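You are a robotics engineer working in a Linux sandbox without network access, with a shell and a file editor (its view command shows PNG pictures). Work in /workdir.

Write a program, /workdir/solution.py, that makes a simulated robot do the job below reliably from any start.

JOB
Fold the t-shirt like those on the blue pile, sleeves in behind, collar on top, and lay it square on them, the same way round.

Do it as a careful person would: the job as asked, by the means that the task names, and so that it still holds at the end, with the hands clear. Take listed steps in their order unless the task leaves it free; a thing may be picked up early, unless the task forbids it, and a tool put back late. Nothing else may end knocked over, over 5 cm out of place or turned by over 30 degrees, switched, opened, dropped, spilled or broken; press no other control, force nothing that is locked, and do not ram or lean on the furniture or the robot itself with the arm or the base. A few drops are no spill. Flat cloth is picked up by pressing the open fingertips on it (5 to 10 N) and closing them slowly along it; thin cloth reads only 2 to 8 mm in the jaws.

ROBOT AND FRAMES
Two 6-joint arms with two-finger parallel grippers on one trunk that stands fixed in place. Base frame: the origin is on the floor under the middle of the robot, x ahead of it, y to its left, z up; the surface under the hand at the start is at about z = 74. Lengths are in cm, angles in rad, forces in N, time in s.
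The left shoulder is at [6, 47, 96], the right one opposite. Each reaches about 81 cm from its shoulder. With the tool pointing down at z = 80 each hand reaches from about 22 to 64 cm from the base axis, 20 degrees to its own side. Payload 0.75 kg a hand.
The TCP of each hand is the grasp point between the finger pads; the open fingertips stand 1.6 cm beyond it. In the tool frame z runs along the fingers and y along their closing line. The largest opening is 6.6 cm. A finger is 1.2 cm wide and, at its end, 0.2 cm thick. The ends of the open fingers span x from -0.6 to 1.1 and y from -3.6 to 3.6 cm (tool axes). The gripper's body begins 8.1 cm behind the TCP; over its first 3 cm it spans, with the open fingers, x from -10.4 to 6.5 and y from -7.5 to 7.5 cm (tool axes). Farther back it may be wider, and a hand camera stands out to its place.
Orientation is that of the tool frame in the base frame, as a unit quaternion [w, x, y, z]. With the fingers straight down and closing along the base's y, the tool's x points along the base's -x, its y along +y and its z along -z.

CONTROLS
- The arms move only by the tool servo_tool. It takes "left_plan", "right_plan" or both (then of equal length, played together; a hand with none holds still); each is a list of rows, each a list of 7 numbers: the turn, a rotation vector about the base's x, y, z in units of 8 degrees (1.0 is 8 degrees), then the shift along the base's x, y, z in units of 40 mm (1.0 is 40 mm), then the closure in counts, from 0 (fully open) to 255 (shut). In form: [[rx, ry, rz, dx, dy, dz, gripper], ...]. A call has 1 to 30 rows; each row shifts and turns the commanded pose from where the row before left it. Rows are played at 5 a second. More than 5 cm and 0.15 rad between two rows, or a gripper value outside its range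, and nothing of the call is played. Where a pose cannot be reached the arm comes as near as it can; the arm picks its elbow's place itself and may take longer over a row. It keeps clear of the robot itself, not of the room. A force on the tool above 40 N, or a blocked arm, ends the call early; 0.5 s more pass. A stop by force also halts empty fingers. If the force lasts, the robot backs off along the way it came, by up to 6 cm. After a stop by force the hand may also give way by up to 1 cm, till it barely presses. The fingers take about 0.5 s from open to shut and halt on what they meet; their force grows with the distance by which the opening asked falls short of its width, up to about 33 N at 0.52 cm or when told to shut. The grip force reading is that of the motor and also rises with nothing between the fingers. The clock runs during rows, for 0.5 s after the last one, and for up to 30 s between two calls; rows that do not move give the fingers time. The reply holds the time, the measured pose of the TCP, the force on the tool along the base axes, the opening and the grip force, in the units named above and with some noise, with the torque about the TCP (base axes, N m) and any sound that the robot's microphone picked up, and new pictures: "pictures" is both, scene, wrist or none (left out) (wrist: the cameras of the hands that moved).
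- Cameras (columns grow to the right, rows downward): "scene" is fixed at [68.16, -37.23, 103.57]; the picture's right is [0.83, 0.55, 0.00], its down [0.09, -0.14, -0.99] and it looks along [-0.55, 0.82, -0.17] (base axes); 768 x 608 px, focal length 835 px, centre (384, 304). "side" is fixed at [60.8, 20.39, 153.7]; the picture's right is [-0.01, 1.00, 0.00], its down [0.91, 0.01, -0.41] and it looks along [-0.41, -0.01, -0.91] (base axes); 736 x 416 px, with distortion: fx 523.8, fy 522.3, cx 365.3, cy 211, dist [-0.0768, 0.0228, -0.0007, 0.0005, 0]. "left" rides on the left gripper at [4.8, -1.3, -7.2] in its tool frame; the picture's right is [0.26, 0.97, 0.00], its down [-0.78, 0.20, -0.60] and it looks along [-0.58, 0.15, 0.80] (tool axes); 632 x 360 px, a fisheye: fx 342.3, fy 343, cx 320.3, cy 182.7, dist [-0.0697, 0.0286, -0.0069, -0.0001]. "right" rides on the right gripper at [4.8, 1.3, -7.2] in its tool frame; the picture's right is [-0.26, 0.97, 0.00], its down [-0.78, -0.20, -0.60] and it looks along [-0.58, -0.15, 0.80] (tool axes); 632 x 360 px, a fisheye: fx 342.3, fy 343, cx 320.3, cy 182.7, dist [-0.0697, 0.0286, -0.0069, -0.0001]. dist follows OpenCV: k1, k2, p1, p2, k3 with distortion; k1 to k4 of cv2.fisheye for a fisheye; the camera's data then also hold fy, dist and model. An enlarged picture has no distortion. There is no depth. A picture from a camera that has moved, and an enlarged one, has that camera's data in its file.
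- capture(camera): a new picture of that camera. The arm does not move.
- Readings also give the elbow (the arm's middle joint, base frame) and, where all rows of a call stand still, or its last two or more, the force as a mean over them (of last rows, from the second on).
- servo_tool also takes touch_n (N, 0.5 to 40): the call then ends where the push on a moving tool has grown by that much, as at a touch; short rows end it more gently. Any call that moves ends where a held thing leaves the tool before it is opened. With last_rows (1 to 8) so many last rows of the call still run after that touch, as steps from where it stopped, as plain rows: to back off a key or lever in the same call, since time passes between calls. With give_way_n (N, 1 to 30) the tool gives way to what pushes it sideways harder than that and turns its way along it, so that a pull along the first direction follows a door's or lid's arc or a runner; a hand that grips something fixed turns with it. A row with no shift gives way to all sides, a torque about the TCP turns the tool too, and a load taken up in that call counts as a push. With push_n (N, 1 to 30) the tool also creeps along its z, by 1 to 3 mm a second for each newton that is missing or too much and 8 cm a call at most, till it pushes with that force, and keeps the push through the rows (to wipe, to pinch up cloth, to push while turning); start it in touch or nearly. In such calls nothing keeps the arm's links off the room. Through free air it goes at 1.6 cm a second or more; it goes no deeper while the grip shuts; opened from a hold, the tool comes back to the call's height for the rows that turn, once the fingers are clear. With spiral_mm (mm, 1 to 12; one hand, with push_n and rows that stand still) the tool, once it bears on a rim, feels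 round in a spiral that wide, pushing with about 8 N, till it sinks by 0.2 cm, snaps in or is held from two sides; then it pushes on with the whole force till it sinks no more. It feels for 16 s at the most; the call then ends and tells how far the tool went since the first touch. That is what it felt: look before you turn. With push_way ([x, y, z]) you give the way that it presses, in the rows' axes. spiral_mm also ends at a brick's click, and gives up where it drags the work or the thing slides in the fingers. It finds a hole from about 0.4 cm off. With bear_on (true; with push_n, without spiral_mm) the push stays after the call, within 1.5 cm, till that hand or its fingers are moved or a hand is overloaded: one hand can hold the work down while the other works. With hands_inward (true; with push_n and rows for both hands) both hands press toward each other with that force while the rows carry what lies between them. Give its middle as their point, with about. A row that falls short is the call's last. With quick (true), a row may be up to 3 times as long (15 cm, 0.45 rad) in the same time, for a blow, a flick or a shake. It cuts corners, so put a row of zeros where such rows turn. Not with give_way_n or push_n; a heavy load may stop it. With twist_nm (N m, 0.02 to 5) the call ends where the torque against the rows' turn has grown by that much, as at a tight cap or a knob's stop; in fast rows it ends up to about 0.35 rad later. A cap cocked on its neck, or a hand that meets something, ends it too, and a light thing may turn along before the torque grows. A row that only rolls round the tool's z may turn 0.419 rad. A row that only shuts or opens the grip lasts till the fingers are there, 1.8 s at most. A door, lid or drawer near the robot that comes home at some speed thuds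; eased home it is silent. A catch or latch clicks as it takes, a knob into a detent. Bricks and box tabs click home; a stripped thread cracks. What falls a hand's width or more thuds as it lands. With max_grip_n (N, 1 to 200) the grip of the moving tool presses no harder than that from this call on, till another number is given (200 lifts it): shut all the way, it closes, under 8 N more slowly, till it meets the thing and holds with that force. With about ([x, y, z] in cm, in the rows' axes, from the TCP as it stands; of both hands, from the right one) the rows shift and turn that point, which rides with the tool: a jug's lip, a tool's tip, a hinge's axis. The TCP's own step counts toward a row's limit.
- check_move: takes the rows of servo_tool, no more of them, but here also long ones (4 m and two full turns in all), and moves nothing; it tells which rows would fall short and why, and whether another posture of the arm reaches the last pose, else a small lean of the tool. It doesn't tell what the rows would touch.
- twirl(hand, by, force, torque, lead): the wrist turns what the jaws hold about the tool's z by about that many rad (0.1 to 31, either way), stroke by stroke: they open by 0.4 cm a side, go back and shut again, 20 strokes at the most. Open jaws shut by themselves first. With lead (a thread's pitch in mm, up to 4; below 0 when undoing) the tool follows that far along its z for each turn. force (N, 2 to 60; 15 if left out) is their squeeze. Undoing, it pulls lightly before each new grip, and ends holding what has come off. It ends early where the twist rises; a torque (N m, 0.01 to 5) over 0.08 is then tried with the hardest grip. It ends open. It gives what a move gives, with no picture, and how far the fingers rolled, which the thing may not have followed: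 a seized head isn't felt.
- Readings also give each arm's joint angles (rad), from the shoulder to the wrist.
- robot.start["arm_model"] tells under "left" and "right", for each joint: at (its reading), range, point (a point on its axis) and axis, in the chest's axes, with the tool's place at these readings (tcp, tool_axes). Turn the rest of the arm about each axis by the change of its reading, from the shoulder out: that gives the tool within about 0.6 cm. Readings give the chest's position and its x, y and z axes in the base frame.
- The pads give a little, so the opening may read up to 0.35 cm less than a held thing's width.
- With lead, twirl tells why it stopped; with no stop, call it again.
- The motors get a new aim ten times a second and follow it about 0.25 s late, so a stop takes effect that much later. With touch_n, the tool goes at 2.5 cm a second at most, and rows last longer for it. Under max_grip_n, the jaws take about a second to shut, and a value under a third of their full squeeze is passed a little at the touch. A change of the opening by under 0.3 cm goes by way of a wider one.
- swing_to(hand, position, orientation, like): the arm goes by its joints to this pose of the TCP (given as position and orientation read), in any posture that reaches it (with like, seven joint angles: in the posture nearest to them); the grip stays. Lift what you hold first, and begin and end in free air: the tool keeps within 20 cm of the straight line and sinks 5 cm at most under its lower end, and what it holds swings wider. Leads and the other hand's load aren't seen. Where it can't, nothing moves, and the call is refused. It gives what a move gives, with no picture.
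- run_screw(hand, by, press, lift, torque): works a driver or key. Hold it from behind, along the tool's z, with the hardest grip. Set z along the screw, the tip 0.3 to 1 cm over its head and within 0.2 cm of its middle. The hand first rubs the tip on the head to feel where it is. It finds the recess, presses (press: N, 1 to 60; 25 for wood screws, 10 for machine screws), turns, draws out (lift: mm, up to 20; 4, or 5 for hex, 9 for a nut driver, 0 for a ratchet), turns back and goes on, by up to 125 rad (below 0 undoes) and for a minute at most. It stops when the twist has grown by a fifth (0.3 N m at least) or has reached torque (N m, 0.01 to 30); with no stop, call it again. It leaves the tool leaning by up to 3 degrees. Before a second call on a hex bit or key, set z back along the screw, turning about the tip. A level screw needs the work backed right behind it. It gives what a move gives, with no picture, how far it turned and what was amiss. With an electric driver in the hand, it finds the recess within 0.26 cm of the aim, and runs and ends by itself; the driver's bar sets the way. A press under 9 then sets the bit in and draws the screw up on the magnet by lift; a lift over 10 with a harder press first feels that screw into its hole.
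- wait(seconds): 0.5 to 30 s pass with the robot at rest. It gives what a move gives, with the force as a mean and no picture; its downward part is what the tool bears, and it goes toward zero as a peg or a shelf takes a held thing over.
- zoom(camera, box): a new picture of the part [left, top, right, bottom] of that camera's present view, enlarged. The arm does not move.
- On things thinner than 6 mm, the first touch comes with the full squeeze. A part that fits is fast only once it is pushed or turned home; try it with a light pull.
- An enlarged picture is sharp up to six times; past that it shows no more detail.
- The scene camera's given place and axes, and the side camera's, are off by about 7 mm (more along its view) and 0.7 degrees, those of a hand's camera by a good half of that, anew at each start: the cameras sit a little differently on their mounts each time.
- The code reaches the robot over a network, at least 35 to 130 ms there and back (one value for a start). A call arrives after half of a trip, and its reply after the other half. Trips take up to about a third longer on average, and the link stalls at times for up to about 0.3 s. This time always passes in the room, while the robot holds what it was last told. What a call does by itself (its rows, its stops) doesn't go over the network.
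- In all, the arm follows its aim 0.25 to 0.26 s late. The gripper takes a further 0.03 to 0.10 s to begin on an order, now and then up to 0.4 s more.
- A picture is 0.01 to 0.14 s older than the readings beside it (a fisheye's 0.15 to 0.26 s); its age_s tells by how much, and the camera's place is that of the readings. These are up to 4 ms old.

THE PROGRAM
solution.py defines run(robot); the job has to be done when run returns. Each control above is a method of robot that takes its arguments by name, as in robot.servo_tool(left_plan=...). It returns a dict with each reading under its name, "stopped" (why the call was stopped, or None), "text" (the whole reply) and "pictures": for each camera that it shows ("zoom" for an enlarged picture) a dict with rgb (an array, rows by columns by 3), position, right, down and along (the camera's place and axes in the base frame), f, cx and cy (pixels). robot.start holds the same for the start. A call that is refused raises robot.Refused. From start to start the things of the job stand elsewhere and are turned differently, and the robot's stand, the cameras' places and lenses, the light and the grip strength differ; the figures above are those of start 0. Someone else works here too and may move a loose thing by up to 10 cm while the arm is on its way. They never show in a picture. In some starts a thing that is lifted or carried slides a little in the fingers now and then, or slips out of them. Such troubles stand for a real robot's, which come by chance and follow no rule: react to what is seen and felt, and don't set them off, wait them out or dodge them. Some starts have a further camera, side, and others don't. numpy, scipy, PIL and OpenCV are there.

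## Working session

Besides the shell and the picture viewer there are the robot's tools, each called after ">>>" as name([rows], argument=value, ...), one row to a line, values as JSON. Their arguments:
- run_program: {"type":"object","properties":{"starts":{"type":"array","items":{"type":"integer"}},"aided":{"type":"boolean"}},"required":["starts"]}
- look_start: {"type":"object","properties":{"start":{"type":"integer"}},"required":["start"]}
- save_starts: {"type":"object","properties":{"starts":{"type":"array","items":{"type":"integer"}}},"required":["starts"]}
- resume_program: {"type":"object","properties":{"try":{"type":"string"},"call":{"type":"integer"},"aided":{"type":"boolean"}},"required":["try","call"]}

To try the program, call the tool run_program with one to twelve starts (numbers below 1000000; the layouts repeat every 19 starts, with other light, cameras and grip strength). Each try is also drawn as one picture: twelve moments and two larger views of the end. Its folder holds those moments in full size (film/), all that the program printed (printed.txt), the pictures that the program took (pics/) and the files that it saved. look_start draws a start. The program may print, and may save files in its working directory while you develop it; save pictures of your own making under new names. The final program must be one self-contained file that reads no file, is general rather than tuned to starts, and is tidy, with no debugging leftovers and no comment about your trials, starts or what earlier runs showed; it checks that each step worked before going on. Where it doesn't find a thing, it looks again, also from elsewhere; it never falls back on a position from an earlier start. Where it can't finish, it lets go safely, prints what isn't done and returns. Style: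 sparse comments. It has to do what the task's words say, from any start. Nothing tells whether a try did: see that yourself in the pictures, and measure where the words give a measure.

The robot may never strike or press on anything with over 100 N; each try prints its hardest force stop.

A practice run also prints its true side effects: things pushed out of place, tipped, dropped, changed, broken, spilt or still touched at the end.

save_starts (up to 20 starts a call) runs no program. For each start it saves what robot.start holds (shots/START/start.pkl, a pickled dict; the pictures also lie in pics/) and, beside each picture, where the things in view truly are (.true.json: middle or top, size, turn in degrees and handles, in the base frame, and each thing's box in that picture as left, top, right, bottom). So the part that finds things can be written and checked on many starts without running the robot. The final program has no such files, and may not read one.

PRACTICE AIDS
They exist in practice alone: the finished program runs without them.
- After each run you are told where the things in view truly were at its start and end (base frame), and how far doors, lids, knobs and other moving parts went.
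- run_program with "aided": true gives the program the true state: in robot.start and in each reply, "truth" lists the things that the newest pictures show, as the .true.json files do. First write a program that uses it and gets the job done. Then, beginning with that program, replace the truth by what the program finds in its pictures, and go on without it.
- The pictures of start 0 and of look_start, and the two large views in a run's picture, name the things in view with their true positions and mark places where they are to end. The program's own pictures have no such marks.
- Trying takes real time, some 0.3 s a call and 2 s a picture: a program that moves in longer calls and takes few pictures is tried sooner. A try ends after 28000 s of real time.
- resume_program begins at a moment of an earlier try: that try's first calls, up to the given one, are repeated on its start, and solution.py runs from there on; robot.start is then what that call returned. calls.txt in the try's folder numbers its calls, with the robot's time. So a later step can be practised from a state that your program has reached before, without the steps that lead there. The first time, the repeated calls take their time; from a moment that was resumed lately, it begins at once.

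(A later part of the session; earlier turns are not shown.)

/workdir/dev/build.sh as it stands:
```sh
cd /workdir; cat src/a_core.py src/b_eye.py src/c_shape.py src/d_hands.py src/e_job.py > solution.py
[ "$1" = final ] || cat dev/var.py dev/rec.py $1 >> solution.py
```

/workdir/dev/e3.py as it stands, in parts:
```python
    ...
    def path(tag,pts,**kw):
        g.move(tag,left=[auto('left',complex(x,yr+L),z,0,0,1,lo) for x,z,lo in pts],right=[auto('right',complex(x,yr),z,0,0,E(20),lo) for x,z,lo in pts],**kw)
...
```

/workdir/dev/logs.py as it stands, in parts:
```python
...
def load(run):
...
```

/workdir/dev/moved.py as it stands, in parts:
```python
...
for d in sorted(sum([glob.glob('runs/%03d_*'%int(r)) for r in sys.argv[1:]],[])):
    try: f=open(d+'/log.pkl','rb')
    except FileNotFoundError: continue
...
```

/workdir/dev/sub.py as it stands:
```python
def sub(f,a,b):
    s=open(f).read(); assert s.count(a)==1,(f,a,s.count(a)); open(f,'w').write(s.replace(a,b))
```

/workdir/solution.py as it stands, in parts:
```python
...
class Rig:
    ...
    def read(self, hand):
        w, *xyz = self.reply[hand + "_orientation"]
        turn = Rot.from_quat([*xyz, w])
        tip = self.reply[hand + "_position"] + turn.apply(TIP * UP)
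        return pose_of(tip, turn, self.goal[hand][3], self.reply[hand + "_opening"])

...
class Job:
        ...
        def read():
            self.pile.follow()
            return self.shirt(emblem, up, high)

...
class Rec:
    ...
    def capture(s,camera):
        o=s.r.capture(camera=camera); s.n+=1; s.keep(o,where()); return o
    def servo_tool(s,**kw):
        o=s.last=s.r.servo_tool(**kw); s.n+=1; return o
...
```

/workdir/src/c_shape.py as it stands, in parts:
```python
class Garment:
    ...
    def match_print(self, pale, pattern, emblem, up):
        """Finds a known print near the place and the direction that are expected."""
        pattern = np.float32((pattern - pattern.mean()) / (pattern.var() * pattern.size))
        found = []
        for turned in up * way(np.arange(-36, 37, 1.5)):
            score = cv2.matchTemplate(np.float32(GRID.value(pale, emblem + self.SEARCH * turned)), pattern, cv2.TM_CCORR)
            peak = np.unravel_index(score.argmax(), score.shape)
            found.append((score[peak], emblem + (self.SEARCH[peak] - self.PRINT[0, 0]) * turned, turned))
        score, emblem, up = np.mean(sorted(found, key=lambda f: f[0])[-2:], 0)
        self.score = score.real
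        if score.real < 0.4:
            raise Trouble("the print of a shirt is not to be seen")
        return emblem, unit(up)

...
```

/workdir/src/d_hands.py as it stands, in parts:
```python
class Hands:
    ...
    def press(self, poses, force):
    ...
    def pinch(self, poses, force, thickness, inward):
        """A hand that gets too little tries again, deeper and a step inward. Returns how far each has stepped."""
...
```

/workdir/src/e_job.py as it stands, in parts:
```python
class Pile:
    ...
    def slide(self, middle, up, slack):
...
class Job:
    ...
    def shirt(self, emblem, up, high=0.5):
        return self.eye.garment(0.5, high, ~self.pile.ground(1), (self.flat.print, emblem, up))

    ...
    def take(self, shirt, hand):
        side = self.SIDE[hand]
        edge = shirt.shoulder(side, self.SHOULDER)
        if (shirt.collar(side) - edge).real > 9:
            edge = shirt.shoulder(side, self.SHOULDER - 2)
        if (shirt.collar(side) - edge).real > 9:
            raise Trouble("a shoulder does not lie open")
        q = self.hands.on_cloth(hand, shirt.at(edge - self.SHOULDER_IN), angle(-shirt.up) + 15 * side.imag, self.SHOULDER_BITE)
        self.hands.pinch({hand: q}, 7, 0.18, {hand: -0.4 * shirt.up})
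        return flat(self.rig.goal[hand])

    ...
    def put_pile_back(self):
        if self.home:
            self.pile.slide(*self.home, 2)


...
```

View /workdir/runs/023_start194/film.png

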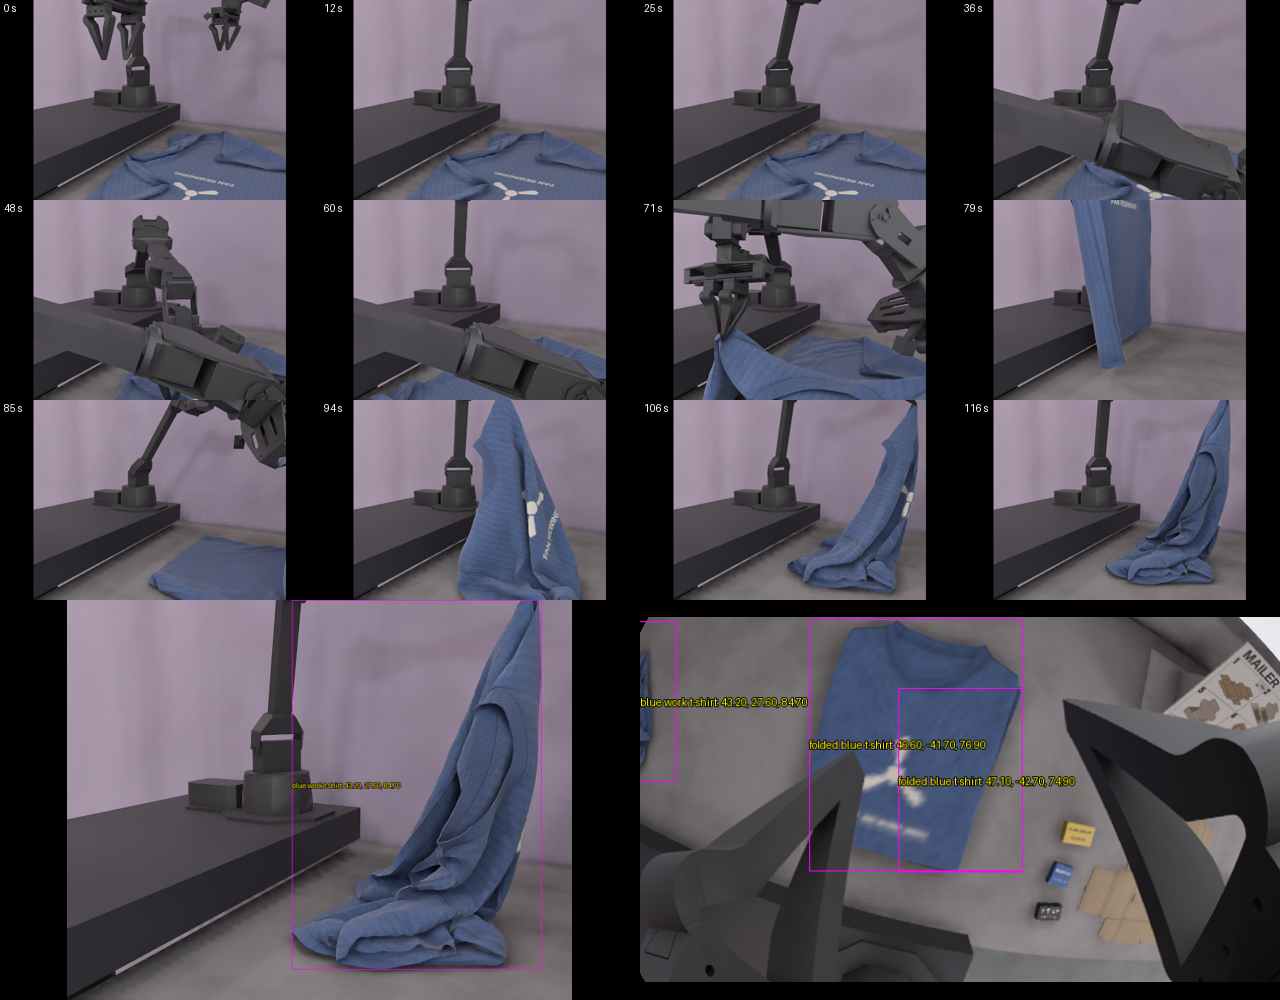

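```bash
cd /workdir && ls dev; cat > dev/shots.py <<'E'
import pickle,sys,re,cv2,numpy as np,glob
# usage: shots.py DIR cam-regex nmin nmax cols scale out
d,cam,a,b,cols,sc,out=sys.argv[1:8]; ims=[]
with open(glob.glob('runs/'+d)[0]+'/log.pkl','rb') as f:
    while True:
        try: r=pickle.load(f)
        except EOFError: break
        if re.fullmatch(cam,r['cam']) and int(a)<=r['n']<=int(b):
            im=cv2.resize(cv2.imdecode(r['pic']['jpg'],1),(int(632*float(sc)),int(360*float(sc)))); cv2.putText(im,f"{r['n']} {r['cam']} {r['tag'][-28:]}",(3,14),0,.45,(0,0,255),1); ims.append(im)
cols=int(cols); ims+=[ims[0]*0]*(-len(ims)%cols)
cv2.imwrite(out,np.vstack([np.hstack(ims[i:i+cols]) for i in range(0,len(ims),cols)]))
E
python dev/shots.py 023_start194 left 63 101 3 0.85 /tmp/a.png; grep -A1 'fold_across t=\|fold_across.rise' runs/023_start194/out.txt | grep ' T ' | cut -c1-330
```

```text
build.sh
cam.py
canon.py
crop.py
dry.py
dry2.py
e1.py
e2.py
e3.py
e4.py
endv.py
ev.sh
exp_push.py
fake.py
final.py
gl.sh
held.py
lib0.py
lib1.py
logs.py
maps.py
moved.py
packet.py
pick.py
plan.py
pnp.py
pnp2.py
pnp3.py
pnp4.py
rec.py
sheet.py
side.py
stat.py
sub.py
sum.sh
t10.py
t11.py
t2.py
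t3.py
t4.py
t5.py
t6.py
t7.py
t8.py
t9.py
tcal.py
touch.py
var.py
    T centre=[43.8,24.4,74.9] corners=[[60.7,47.8,75.3],[31.7,49.1,74.3],[28.0,6.0,74.9],[58.3,2.4,76.5]] top_z=77.7 own_corners=[[36.3,10.2,74.2],[31.7,49.1,74.3],[41.9,44.2,74.5],[44.8,-3.5,74.1]] lies_open=0.47 neck=[25.6,23.8,74.2]
    T centre=[39.6,15.4,84.8] corners=[[54.9,7.8,74.9],[26.2,43.4,74.5],[25.3,39.4,75.1],[42.0,-3.0,76.1]] top_z=117.5 own_corners=[[35.1,12.8,74.2],[26.2,43.4,74.5],[35.4,10.5,101.4],[40.0,-1.4,74.1]] lies_open=0.25 neck=[32.1,14.0,96.3]
```

View /tmp/a.png

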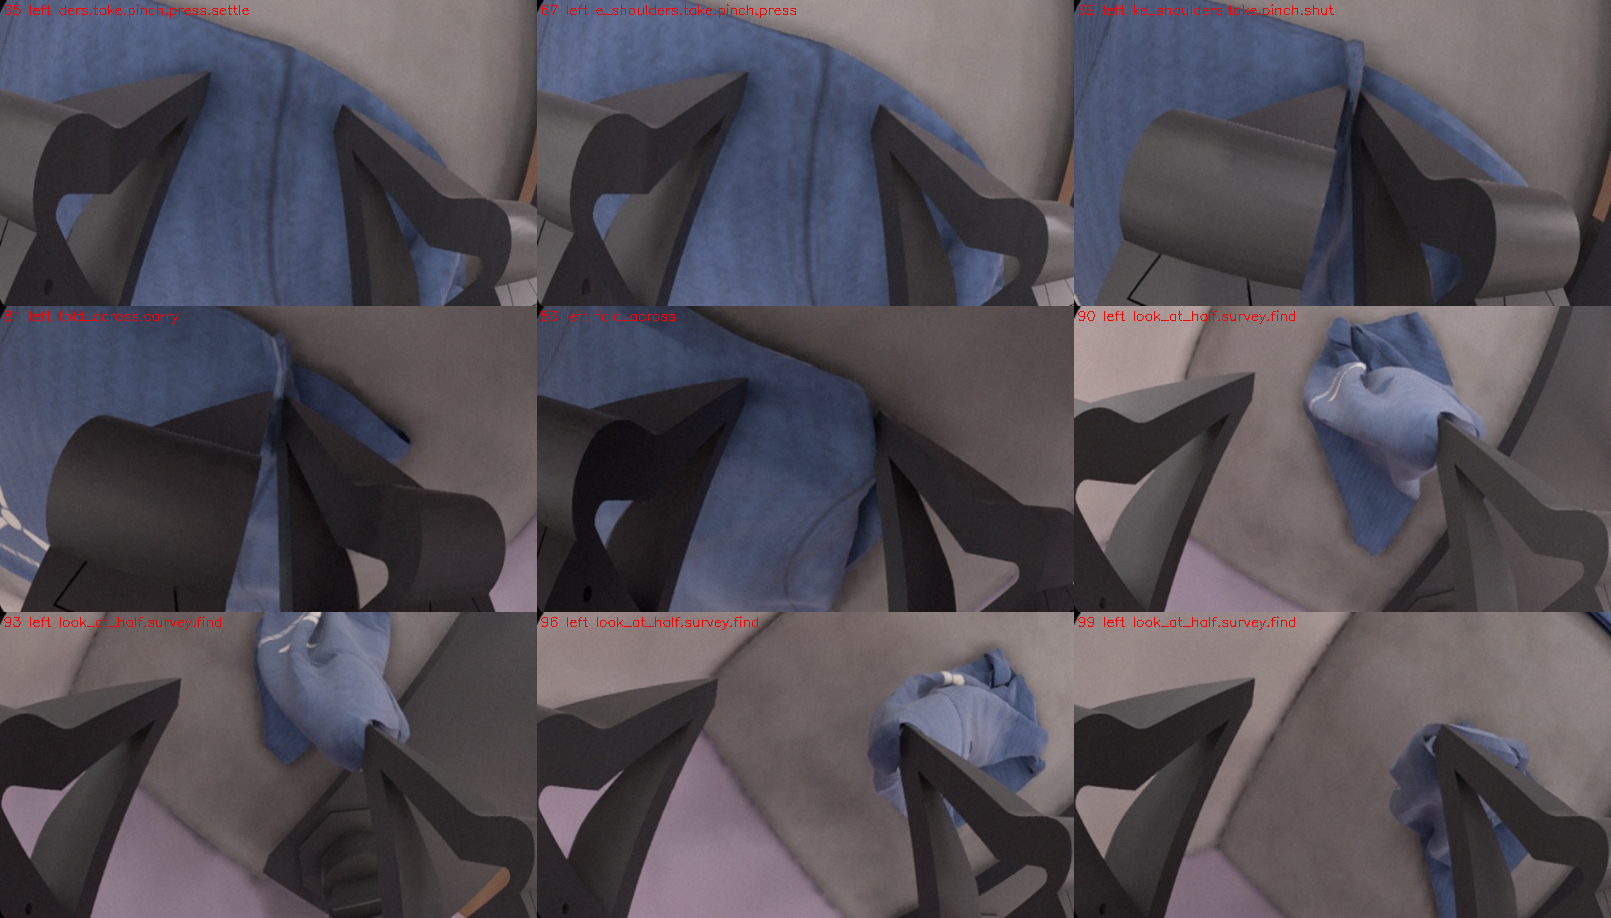

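View /tmp/packet.png

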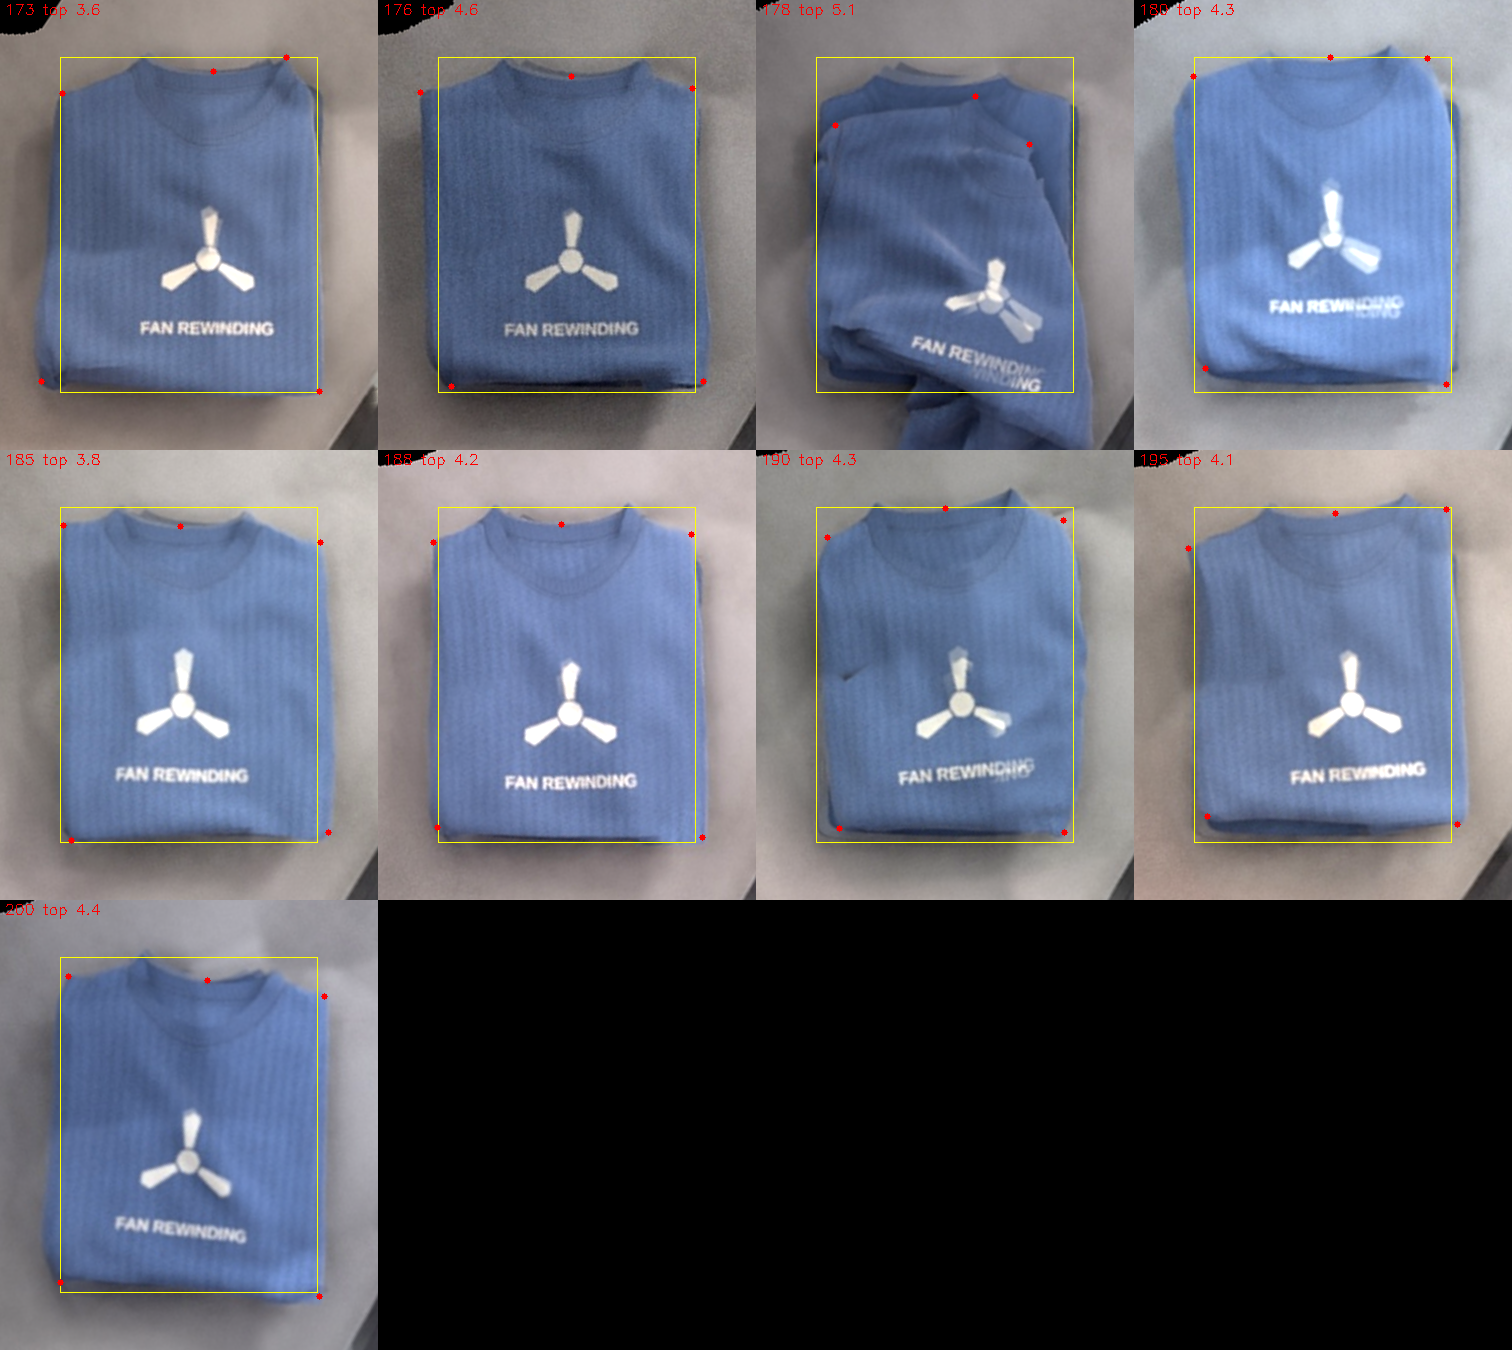

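```bash
cd /workdir && grep -v '^    [PT]' runs/023_start180/out.txt | grep -B5 -A3 'STOP' | sed 's/try_twice.lift_[a-z]*.//' | cut -c1-170;  grep -v '^    [PT]' runs/023_start200/out.txt | grep -B4 -A3 'STOP' | sed 's/try_twice.lift_[a-z]*.//'| cut -c1-170; sed -n '78,90p' runs/023_start194/calls.txt | cut -c1-120
```

```text
30 take_shoulders.take.pinch.press.approach t=32/81 r p=[ 62.6 -11.9   4. ] yaw=53 ln=24 err=[-0.5 -0.3 -0.1] F=[-6. -4.  1.] op=4.49
31 take_shoulders.take.pinch.press.settle t=33/87 r p=[ 63.  -11.7  -0. ] yaw=53 ln=24 err=[-0.7 -0.4 -0.1] F=[-8. -4.  2.] op=4.49
33 take_shoulders.take.pinch.press t=34/105 r p=[ 63.2 -11.6  -0.2] yaw=53 ln=24 err=[-0.4 -0.3  0.3] F=[-9. -5.  5.] op=4.5
35 take_shoulders.take.pinch.shut t=36/173 r p=[ 63.3 -11.1  -0.3] yaw=53 ln=27 err=[-0.3  0.2  0.3] F=[6. 4. 6.] op=0.2
37 take_shoulders.drag t=37/218 r p=[ 67.5 -13.9   0.4] yaw=55 ln=32 err=[-0.1 -0.7 -0.6] F=[-7. -3.  2.] op=0.0
   STOP stopped in row 2 (right hand): the held thing left the tool; the commanded pose is now the measured one []
   TROUBLE take_shoulders.drag._t ('a move was stopped: stopped in row 2 (right hand): the held thing left the tool; the commanded pose is now the measured one',)
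39 try_twice.let_go t=38/246 r p=[ 67.2 -14.    0.1] yaw=55 ln=31 err=[-0.4 -0.8 -1.8] F=[ 1.  1. -3.] op=3.98
41 try_twice.let_go.rise t=40/267 r p=[ 64.4 -16.8  19.6] yaw=57 ln=26 err=[ 0.2 -0.5 -2.3] F=[ 1.  0. -2.] op=3.98
177 take_side.take_side.pinch.press.settle t=200/2363 r p=[33.4 10.2  1. ] yaw=13 ln=23 err=[-0.   0.   1.4] F=[ -4. -11.  12.] op=6.0
180 take_side.take_side.pinch.press t=202/2440 l p=[57.9  8.3  0.3] yaw=-186 ln=21 err=[0.2 0.  1. ] F=[-4.  4. 11.] op=5.92
182 take_side.take_side.pinch.shut t=206/2579 l p=[58.3  8.6  0.3] yaw=-185 ln=21 err=[0.7 0.4 1.1] F=[ 0. -1.  4.] op=1.44
182 take_side.take_side.pinch.shut t=206/2579 r p=[33.6 10.4  1. ] yaw=13 ln=24 err=[0. 0. 0.] F=[2. 5. 2.] op=1.52
   STOP stopped in row 4 (right hand): the held thing left the tool; the commanded pose is now the measured one []
185 take_side.take_side.pinch.shut t=207/2649 l p=[58.2  8.5  0.4] yaw=-186 ln=21 err=[0.6 0.3 1.3] F=[-7.  5.  2.] op=0.42
185 take_side.take_side.pinch.shut t=207/2649 r p=[33.7 10.5  1. ] yaw=12 ln=24 err=[0.3 0.3 1.5] F=[-3. -8. 10.] op=0.64
188 take_side.take_side.pinch t=209/2719 l p=[57.8  8.5  0.8] yaw=-185 ln=21 err=[0.9 0.2 2.1] F=[ 0. -1.  2.] op=6.6
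--
196 lift.lift.carry t=229/3241 l p=[58.1 11.1 10.9] yaw=-188 ln=12 err=[ 0.1  0.1 -1. ] F=[ 0. -0. -4.] op=0.62
196 lift.lift.carry t=229/3241 r p=[33.5 12.3 10.4] yaw=15 ln=26 err=[ 0.6 -0.3 -1.8] F=[ 3.  5. -2.] op=0.64
199 fold_sides.carry t=235/3353 l p=[54.3  4.5 46.2] yaw=-92 ln=52 err=[0. 0. 0.] F=[ 3. -4.  1.] op=0.5
199 fold_sides.carry t=235/3353 r p=[ 60.3 -18.4  45.3] yaw=127 ln=49 err=[0. 0. 0.] F=[0. 3. 1.] op=0.62
   STOP None ['left hand out of reach, approached as far as the arm can: row 23 (row 23: the arm is stretched; short by 2.1 cm and 0.087 rad)']
202 fold_sides.carry t=237/3389 l p=[57.5 -1.5 42.1] yaw=-75 ln=67 err=[-0.3  0.1  0.2] F=[ 2. -3.  0.] op=0.48
202 fold_sides.carry t=237/3389 r p=[ 68.8 -22.3  42.7] yaw=140 ln=61 err=[-0.5  1.7  0.4] F=[-1.  5.  3.] op=0.62
205 fold_sides.carry t=241/3481 l p=[ 19.4 -20.8  29.3] yaw=-72 ln=46 err=[1.9 1.3 0.3] F=[ 3. -2. -3.] op=0.48
78 84.8 s capture
79 84.8 s capture
80 88.6 s servo_tool
81 88.6 s capture
82 88.7 s capture
83 88.7 s capture
84 88.8 s capture
85 90.4 s servo_tool
86 90.5 s capture
87 90.5 s capture
88 92.1 s servo_tool
89 94.4 s servo_tool
90 94.5 s capture
```

```bash
cd /workdir && mkdir -p old/r23 && cp src/*.py old/r23/ && cat > dev/snag.py <<'E'
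import numpy as np
def run(robot):
    def mv(d=(0,0,0),g=81,n=3,r=(0,0,0),hands=('left',),**k):
        gs=np.linspace(G[0],g,n+1)[1:]; G[0]=g
        o=robot.servo_tool(**{h+'_plan':[[*(np.array(r)/8/n),*(np.array(d)/4/n),float(x)] for x in gs] for h in hands},**k); L[0]=o; return o
    def state(tag):
        o=robot.capture(camera='left'); t=[t for t in o['truth'] if 'work' in t['name']]
        z=t[0]['top_z'] if t else 0; print(tag,L[0]['left_position'],L[0]['left_opening'],'top',z); return z>80
    G=[255]; L=[0]
    mv((-.5,0,1),hands=('left','right')); mv((0,0,20),n=5,hands=('right',)); mv((0,0,6))
    if not state('released'): return
    def wide(): mv(g=0); mv(g=81)
    def reshut(): mv(g=255,n=4); mv(g=255,n=2); print(L[0]['left_opening']); mv(g=0,n=1); mv(g=81)
    def roll(): mv(r=(0,0,32),n=4); mv(r=(0,0,-64),n=8); mv(r=(0,0,32),n=4)
    def shake():
        robot.servo_tool(left_plan=[[0,0,0,0,0,z,81] for z in(-1.5,0,1.5,0,-1.5,0,1.5)],quick=True)
    def wipe():
        mv((0,0,-9)); print(L[0]['left_contact_force']); mv((-2.5,0,0)); mv((2.5,0,9))
    for f in(wide,reshut,wipe,roll,shake):
        f()
        if not state(f.__name__): return
E
cp dev/snag.py solution.py
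```

```text
(no output)
```

>>> resume_program(try="023_start194", call=84, aided=true)

```text
start 194: the program ran to its end; ended at 116 s after 22 calls; force stops 1, the hardest at 44 N; side effects: shop tee is still touched; picture: runs/024_start194/film.png
truly, at the start (base frame, cm): blue work t-shirt middle [41.7, 17.2, 74.7], its own corners (two of the hem, then the upper outer ends) [[41.6, 27.9, 76.7], [23.0, 43.9, 74.2], [36.1, 7.6, 77.1], [55.6, -1.2, 76.2]], the middle of its top edge [40.9, -12.9, 74.2], 67% lying open
truly, at the end (base frame, cm): blue work t-shirt middle [43.3, 25.0, 75.2], its own corners (two of the hem, then the upper outer ends) [[36.2, 10.6, 74.2], [31.7, 49.1, 74.2], [41.0, 44.4, 74.5], [43.6, -3.4, 74.1]], the middle of its top edge [26.5, 26.3, 74.6], 44% lying open
released [29.99, 43.29, 83.48] 4.46 top 82.9
wide [30.18, 43.35, 83.69] 4.49 top 83.1
0.26
reshut [30.29, 43.34, 83.8] 4.49 top 82.8
[-6.8, 3.3, 38.0]
wipe [33.11, 43.21, 84.26] 4.49 top 83.3
roll [33.36, 43.24, 84.64] 4.49 top 83.4
shake [33.36, 43.24, 84.64] 4.49 top 82.9
```

```bash
cd /workdir && python - <<'E'
s=open('dev/snag.py').read().split("    mv((-.5,0,1),hands")[0]
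s+='''    mv((-.5,0,1)); mv((0,0,5))
    state('released')
    for k in range(6):
        mv((0,1.5,0.5),n=2); print(L[0]['left_contact_force'],L[0]['right_contact_force'],L[0]['right_opening'])
        if not state('pull'): break
'''
open('solution.py','w').write(s)
E
```

```text
(no output)
```

>>> resume_program(try="023_start194", call=84, aided=true)

```text
start 194: the program ran to its end; ended at 97 s after 15 calls; force stops 0; side effects: shop tee is still touched; picture: runs/025_start194/film.png
truly, at the start (base frame, cm): blue work t-shirt middle [41.7, 17.2, 74.7], its own corners (two of the hem, then the upper outer ends) [[41.6, 27.9, 76.7], [23.0, 43.9, 74.2], [36.1, 7.6, 77.1], [55.6, -1.2, 76.2]], the middle of its top edge [40.9, -12.9, 74.2], 67% lying open
truly, at the end (base frame, cm): blue work t-shirt middle [41.7, 26.3, 76.0], its own corners (two of the hem, then the upper outer ends) [[35.3, 11.4, 74.2], [31.2, 49.9, 74.3], [39.1, 46.9, 74.5], [42.7, -3.0, 74.1]], the middle of its top edge [25.6, 26.5, 80.3], 43% lying open
released [29.97, 43.15, 82.65] 4.46 top 82.1
[1.3, -3.4, -4.4] [0.1, 2.1, 1.6] 0.26
pull [30.1, 44.33, 83.17] 4.42 top 82.6
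[0.1, -5.5, -6.2] [-0.5, 2.9, 2.1] 0.26
pull [30.06, 45.57, 83.59] 4.42 top 83.0
[-0.5, -7.1, -5.3] [-0.1, 5.0, 3.1] 0.26
pull [29.95, 46.78, 84.03] 4.39 top 83.5
[0.0, -10.7, -5.6] [-0.3, 6.8, 1.3] 0.3
pull [29.94, 47.97, 84.46] 4.36 top 83.8
[-0.2, -13.7, -7.2] [0.6, 9.2, 2.1] 0.3
pull [29.86, 49.07, 84.85] 4.29 top 84.2
[-1.3, -15.9, -6.6] [0.0, 13.0, 2.1] 0.33
pull [29.95, 50.15, 85.27] 4.26 top 84.6
```

```bash
cd /workdir && for R in 016 017 021 022 023; do for d in runs/${R}_*; do echo -n "${d#*start}:$(grep 'take.pinch.shut' $d/out.txt | sed 's/.* \([lr]\) p=.*F=\[.* \([-0-9]*\)\.\] op=/\1/' | tr '\n' ' ')>$(grep 'fold_across.carry' $d/out.txt | tail -2 | sed 's/.*op=//' | tr '\n' ' ')| "; done; echo; done; python dev/shots.py 023_start180 right 31 38 4 0.7 /tmp/a.png
```

```text
100:r0.53 l0.35 >0.32 0.24 | 102:r0.29 l0.36 >0.29 0.29 | 104:r0.28 l0.37 >0.34 0.25 | 108:r0.23 l0.21 >0.21 0.19 | 109:r0.48 l0.58 >0.29 0.26 | 112:r0.49 l0.38 >0.34 0.23 | 113:l0.59 r0.3 >0.3 0.26 | 95:r0.25 l0.29 >0.29 0.22 | 96:l0.34 r0.3 >0.3 0.27 | 97:l0.26 r0.17 r0.19 >0.0    TROUBLE fold_across.carry._t ('a move was stopped: stopped in row 13 (right hand): the held thing left the tool; the commanded pose is now the measured one',) | 98:l0.29 r0.29 >0.26 0.26 | 99:r0.64 l0.52 >0.32 0.22 | 
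114:r0.34 l0.31 >0.31 0.31 | 115:l0.24 r0.29 >0.22 0.29 | 116:l0.7 r0.29 >0.33 0.27 | 117:l0.22 r0.31 >0.22 0.27 | 119:r0.37 l0.36 >0.32 0.32 | 120:l0.33 r0.3 >0.33 0.27 | 122:l0.31 r0.53 >0.31 0.25 | 123:r0.31 l0.22 >0.22 0.27 | 127:r0.25 l0.34 >0.34 0.25 | 129:l0.34 r0.28 >0.31 0.28 | 130:l0.62 r0.26 >0.34 0.24 | 132:l0.46 r0.32 >0.21 0.29 | 
133:r0.34 l0.34 >0.34 0.28 | 135:l0.59 r0.34 >0.31 0.31 | 137:r0.31 l0.35 >0.35 0.31 | 140:r0.24 l0.38 >0.35 0.22 | 143:r0.34 l0.65 >0.3 0.3 | 144:r0.27 l0.65 >0.3 0.27 | 145:r0.3 l0.35 >0.3 0.23 | 146:r0.27 l0.61 >0.34 0.27 | 147:r0.31 l0.34 >0.31 0.28 | 150:r0.31 l0.74 >0.34 0.31 | 155:l0.35 r0.38 >0.32 0.32 | 161:r0.32 l0.35 >0.35 0.28 | 
171:r0.31 l0.31 >0.29 0.29 | 172:l0.34 r0.37 >0.31 0.34 | 174:l0.32 r0.32 >0.28 0.24 | 175:r0.36 l0.36 >0.36 0.34 | 176:r0.35 l0.32 >0.32 0.35 | 177:l0.35 r0.3 >0.32 0.24 | 179:l0.34 r0.52 >0.33 0.28 | 181:r0.34 l0.47 >0.4 0.31 | 184:r0.26 l0.33 >0.33 0.26 | 186:l0.65 r0.3 >0.3 0.3 | 187:l0.36 r0.29 >0.34 0.27 | 189:l0.38 r0.34 >0.36 0.29 | 
173:l0.33 r0.38 >0.32 0.34 | 176:r0.29 l0.7 >0.26 0.29 | 178:r0.55 l0.6 >0.32 0.26 | 180:r0.2 r0.31 l0.76 >0.36 0.3 | 182:r0.38 l0.63 >| 183:r0.72 l0.38 >| 185:r0.32 l0.26 >0.22 0.26 | 188:r0.34 l0.71 >0.34 0.31 | 190:r0.34 l0.31 >0.3 0.29 | 194:r0.3 l0.36 >0.36 0.26 | 195:r0.28 l0.35 >0.32 0.21 | 200:r0.32 l0.8 >0.32 0.3 | 
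```

View /tmp/a.png

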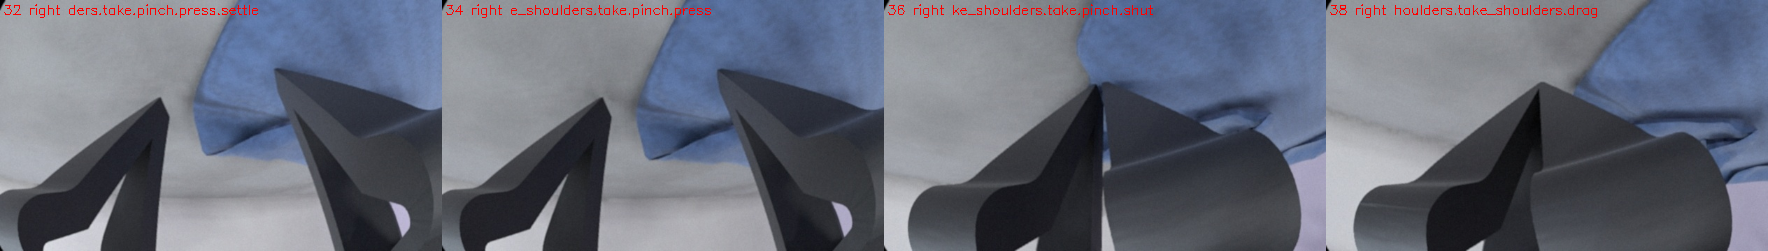

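```bash
cd /workdir && cat > dev/press.py <<'E'
import pickle,sys,re,cv2,numpy as np,glob
cam=sys.argv[1]; ims=[]
for R in sys.argv[2:]:
  for d in sorted(glob.glob('runs/%03d_*'%int(R))):
    with open(d+'/log.pkl','rb') as f:
        while True:
            try: r=pickle.load(f)
            except EOFError: break
            if r['cam']==cam and r['tag'].endswith('take.pinch.press.settle'):
                im=cv2.resize(cv2.imdecode(r['pic']['jpg'],1)[:260,80:560],(240,130)); cv2.putText(im,d[-3:],(3,14),0,.45,(0,0,255),1); ims.append(im); break
cols=8; ims+=[ims[0]*0]*(-len(ims)%cols)
cv2.imwrite('/tmp/a.png',np.vstack([np.hstack(ims[i:i+cols]) for i in range(0,len(ims),cols)]))
E
python dev/press.py right 21 22 23; grep -h -m1 'SHOULDER right' runs/023_start180/out.txt runs/021_start161/out.txt runs/023_start188/out.txt
```

```text
   SHOULDER right [23.8 +7.5j 19.4+17.j  18.5+19.3j 17.7+21.j ]
   SHOULDER right [23.6 +7.7j 19.1+17.2j 18. +19.5j 17.2+21.2j]
   SHOULDER right [23.7 +8.j  19.2+17.5j 18.4+19.8j 17.4+21.5j]
```

View /tmp/a.png

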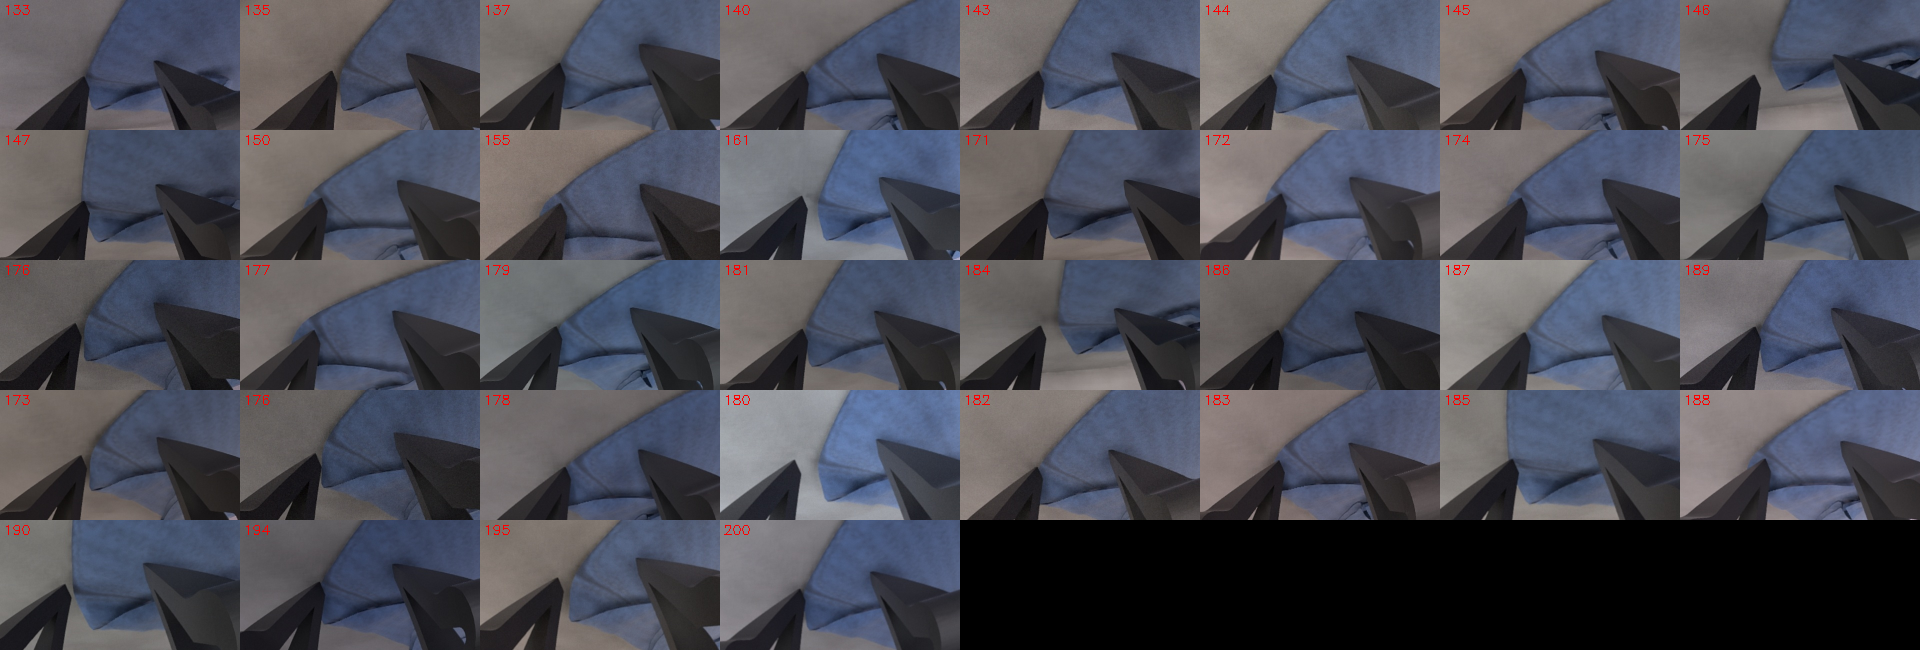

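```bash
cd /workdir && python - <<'E'
import sys; sys.path.insert(0,'dev')
from sub import sub
f='src/e_job.py'
sub(f,"self.hands.pinch({hand: q}, 7, 0.18, {hand: -0.4 * shirt.up})","self.hands.pinch({hand: q}, 7, 0.22, {hand: -0.4 * shirt.up})")
sub(f,"self.pile.slide(*self.home, 2)","self.pile.slide(*self.home, 2.8)")
sub('src/c_shape.py',"        self.score = score.real\n","")
E
sh dev/build.sh final; awk 'length>120{print FILENAME":"FNR": "$0}' src/*.py; cat runs/023_start188/pics/002_left.json; ls runs/023_start188/pics | grep json | head -24 | tr '\n' ' '; python -m pyflakes solution.py 2>&1 | head
```

```text
src/b_eye.py:8:         self.cells = np.add.outer(np.arange(low.real, high.real, 1 / scale), 1j * np.arange(low.imag, high.imag, 1 / scale))
src/b_eye.py:125:     return cv2.dilate(cloth, np.ones((13, 13))) & cv2.erode(seen.astype(np.uint8), np.ones((margin, margin)), borderValue=0)
src/b_eye.py:185:     x = np.concatenate([next(v.arm.errors for v in views if v.hand == h) if fit_arms else np.zeros(count) for h in HANDS]
src/c_shape.py:37:             score = cv2.matchTemplate(np.float32(GRID.value(pale, emblem + self.SEARCH * turned)), pattern, cv2.TM_CCORR)
src/c_shape.py:104:     """Looks at the table with the hand cameras. A stand is (bearing, distance, height, roll, lean) from the shoulder."""
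src/c_shape.py:121:         return pose(self.rig.arm[hand].foot + distance * way(bearing), height, bearing + roll, lean * way(bearing), OPEN)
src/c_shape.py:133:         return [v for pair in stands for v in self.shoot({h: self.stand(h, *(s + change)) for h, s in zip(HANDS, pair)})]
src/c_shape.py:152:         worth = np.array([self.latest[hand].moved(arms, {hand: q, OTHER[hand]: other}).worth(places, height) for q in stands])
src/d_hands.py:34:             deeper = {h: shifted(self.rig.goal[h], up=-min(n / 9, 0.8)) for h, n in lack.items() if n > 0.3 * force + 0.5}
src/d_hands.py:123:                     poses.append(arm.leaning(at, height + side * tilt, heading + hold.twist[hand], least=min(height / 2, 18),
src/d_hands.py:133:         A station is the bar's middle, its heading from right to left, its height and by how much the left end is higher.
src/d_hands.py:156:     """How the hands stand to each other while they hold the shirt taut. The right one leans back from the left by shy."""
src/e_job.py:27:         return self.eye.garment(self.top, self.top, self.ground(10), (self.print, self.at(self.emblem), self.up / self.turn))
src/e_job.py:79:             return self.arm.leaning(middles[n] + ups[n] * (touch - back * inward), 0, angle(ups[n]) + 90 * abs(inward.imag),
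src/e_job.py:119:         self.pile = Pile(self.eye, self.hands, np.any([dot(own, d) > self.flat.extent(d) for d in 1j ** np.arange(4)], 0))
src/e_job.py:153:             arc = [(shirt.at(tip + share * (spread - tip)), z) for share, z in ((0.1, 9), (0.35, 17), (0.65, 18), (1.06, 14))]
src/e_job.py:177:         q = self.hands.on_cloth(hand, shirt.at(edge - self.SHOULDER_IN), angle(-shirt.up) + 15 * side.imag, self.SHOULDER_BITE)
src/e_job.py:224:         self.hands.carry(hold, [(hem - 6, 90, drop, -1), (hem + 15.5, 92, drop - 6.5, -1), (end + top + 1.5, 90, top + 0.5, -1)], step=3)
src/e_job.py:269:         self.hands.carry(hold, over((-1j * (half - 1), 2 * half - 1), (1j * (landing - 3), 5), (1j * landing, 1.5)), step=3.5)
src/e_job.py:276:         spots = [pile.arm.leaning(pile.at(along - 1j * (pile.width / 2 - 4)), pile.top + 0.5, angle(across), OPEN, across, -20)
{"position": [34.44, 22.93, 112.86], "right": [0.395, 0.9187, -0.0002], "down": [0.7404, -0.3182, 0.5921], "along": [0.5438, -0.234, -0.8059], "f": 342.3, "cx": 320.3, "cy": 182.7, "fy": 343.0, "dist": [-0.0697, 0.0286, -0.0069, -0.0001], "model": "fisheye", "age_s": 0.174}000_left.json 000_right.json 000_scene.json 000_side.json 002_left.json 003_right.json 005_left.json 006_right.json 009_left.json 010_right.json 012_left.json 013_right.json 016_left.json 017_right.json 019_left.json 020_right.json 022_left.json 023_right.json 026_left.json 027_right.json 030_right.json 032_right.json 037_right.json 039_right.json 
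python3.13: No module named pyflakes
```

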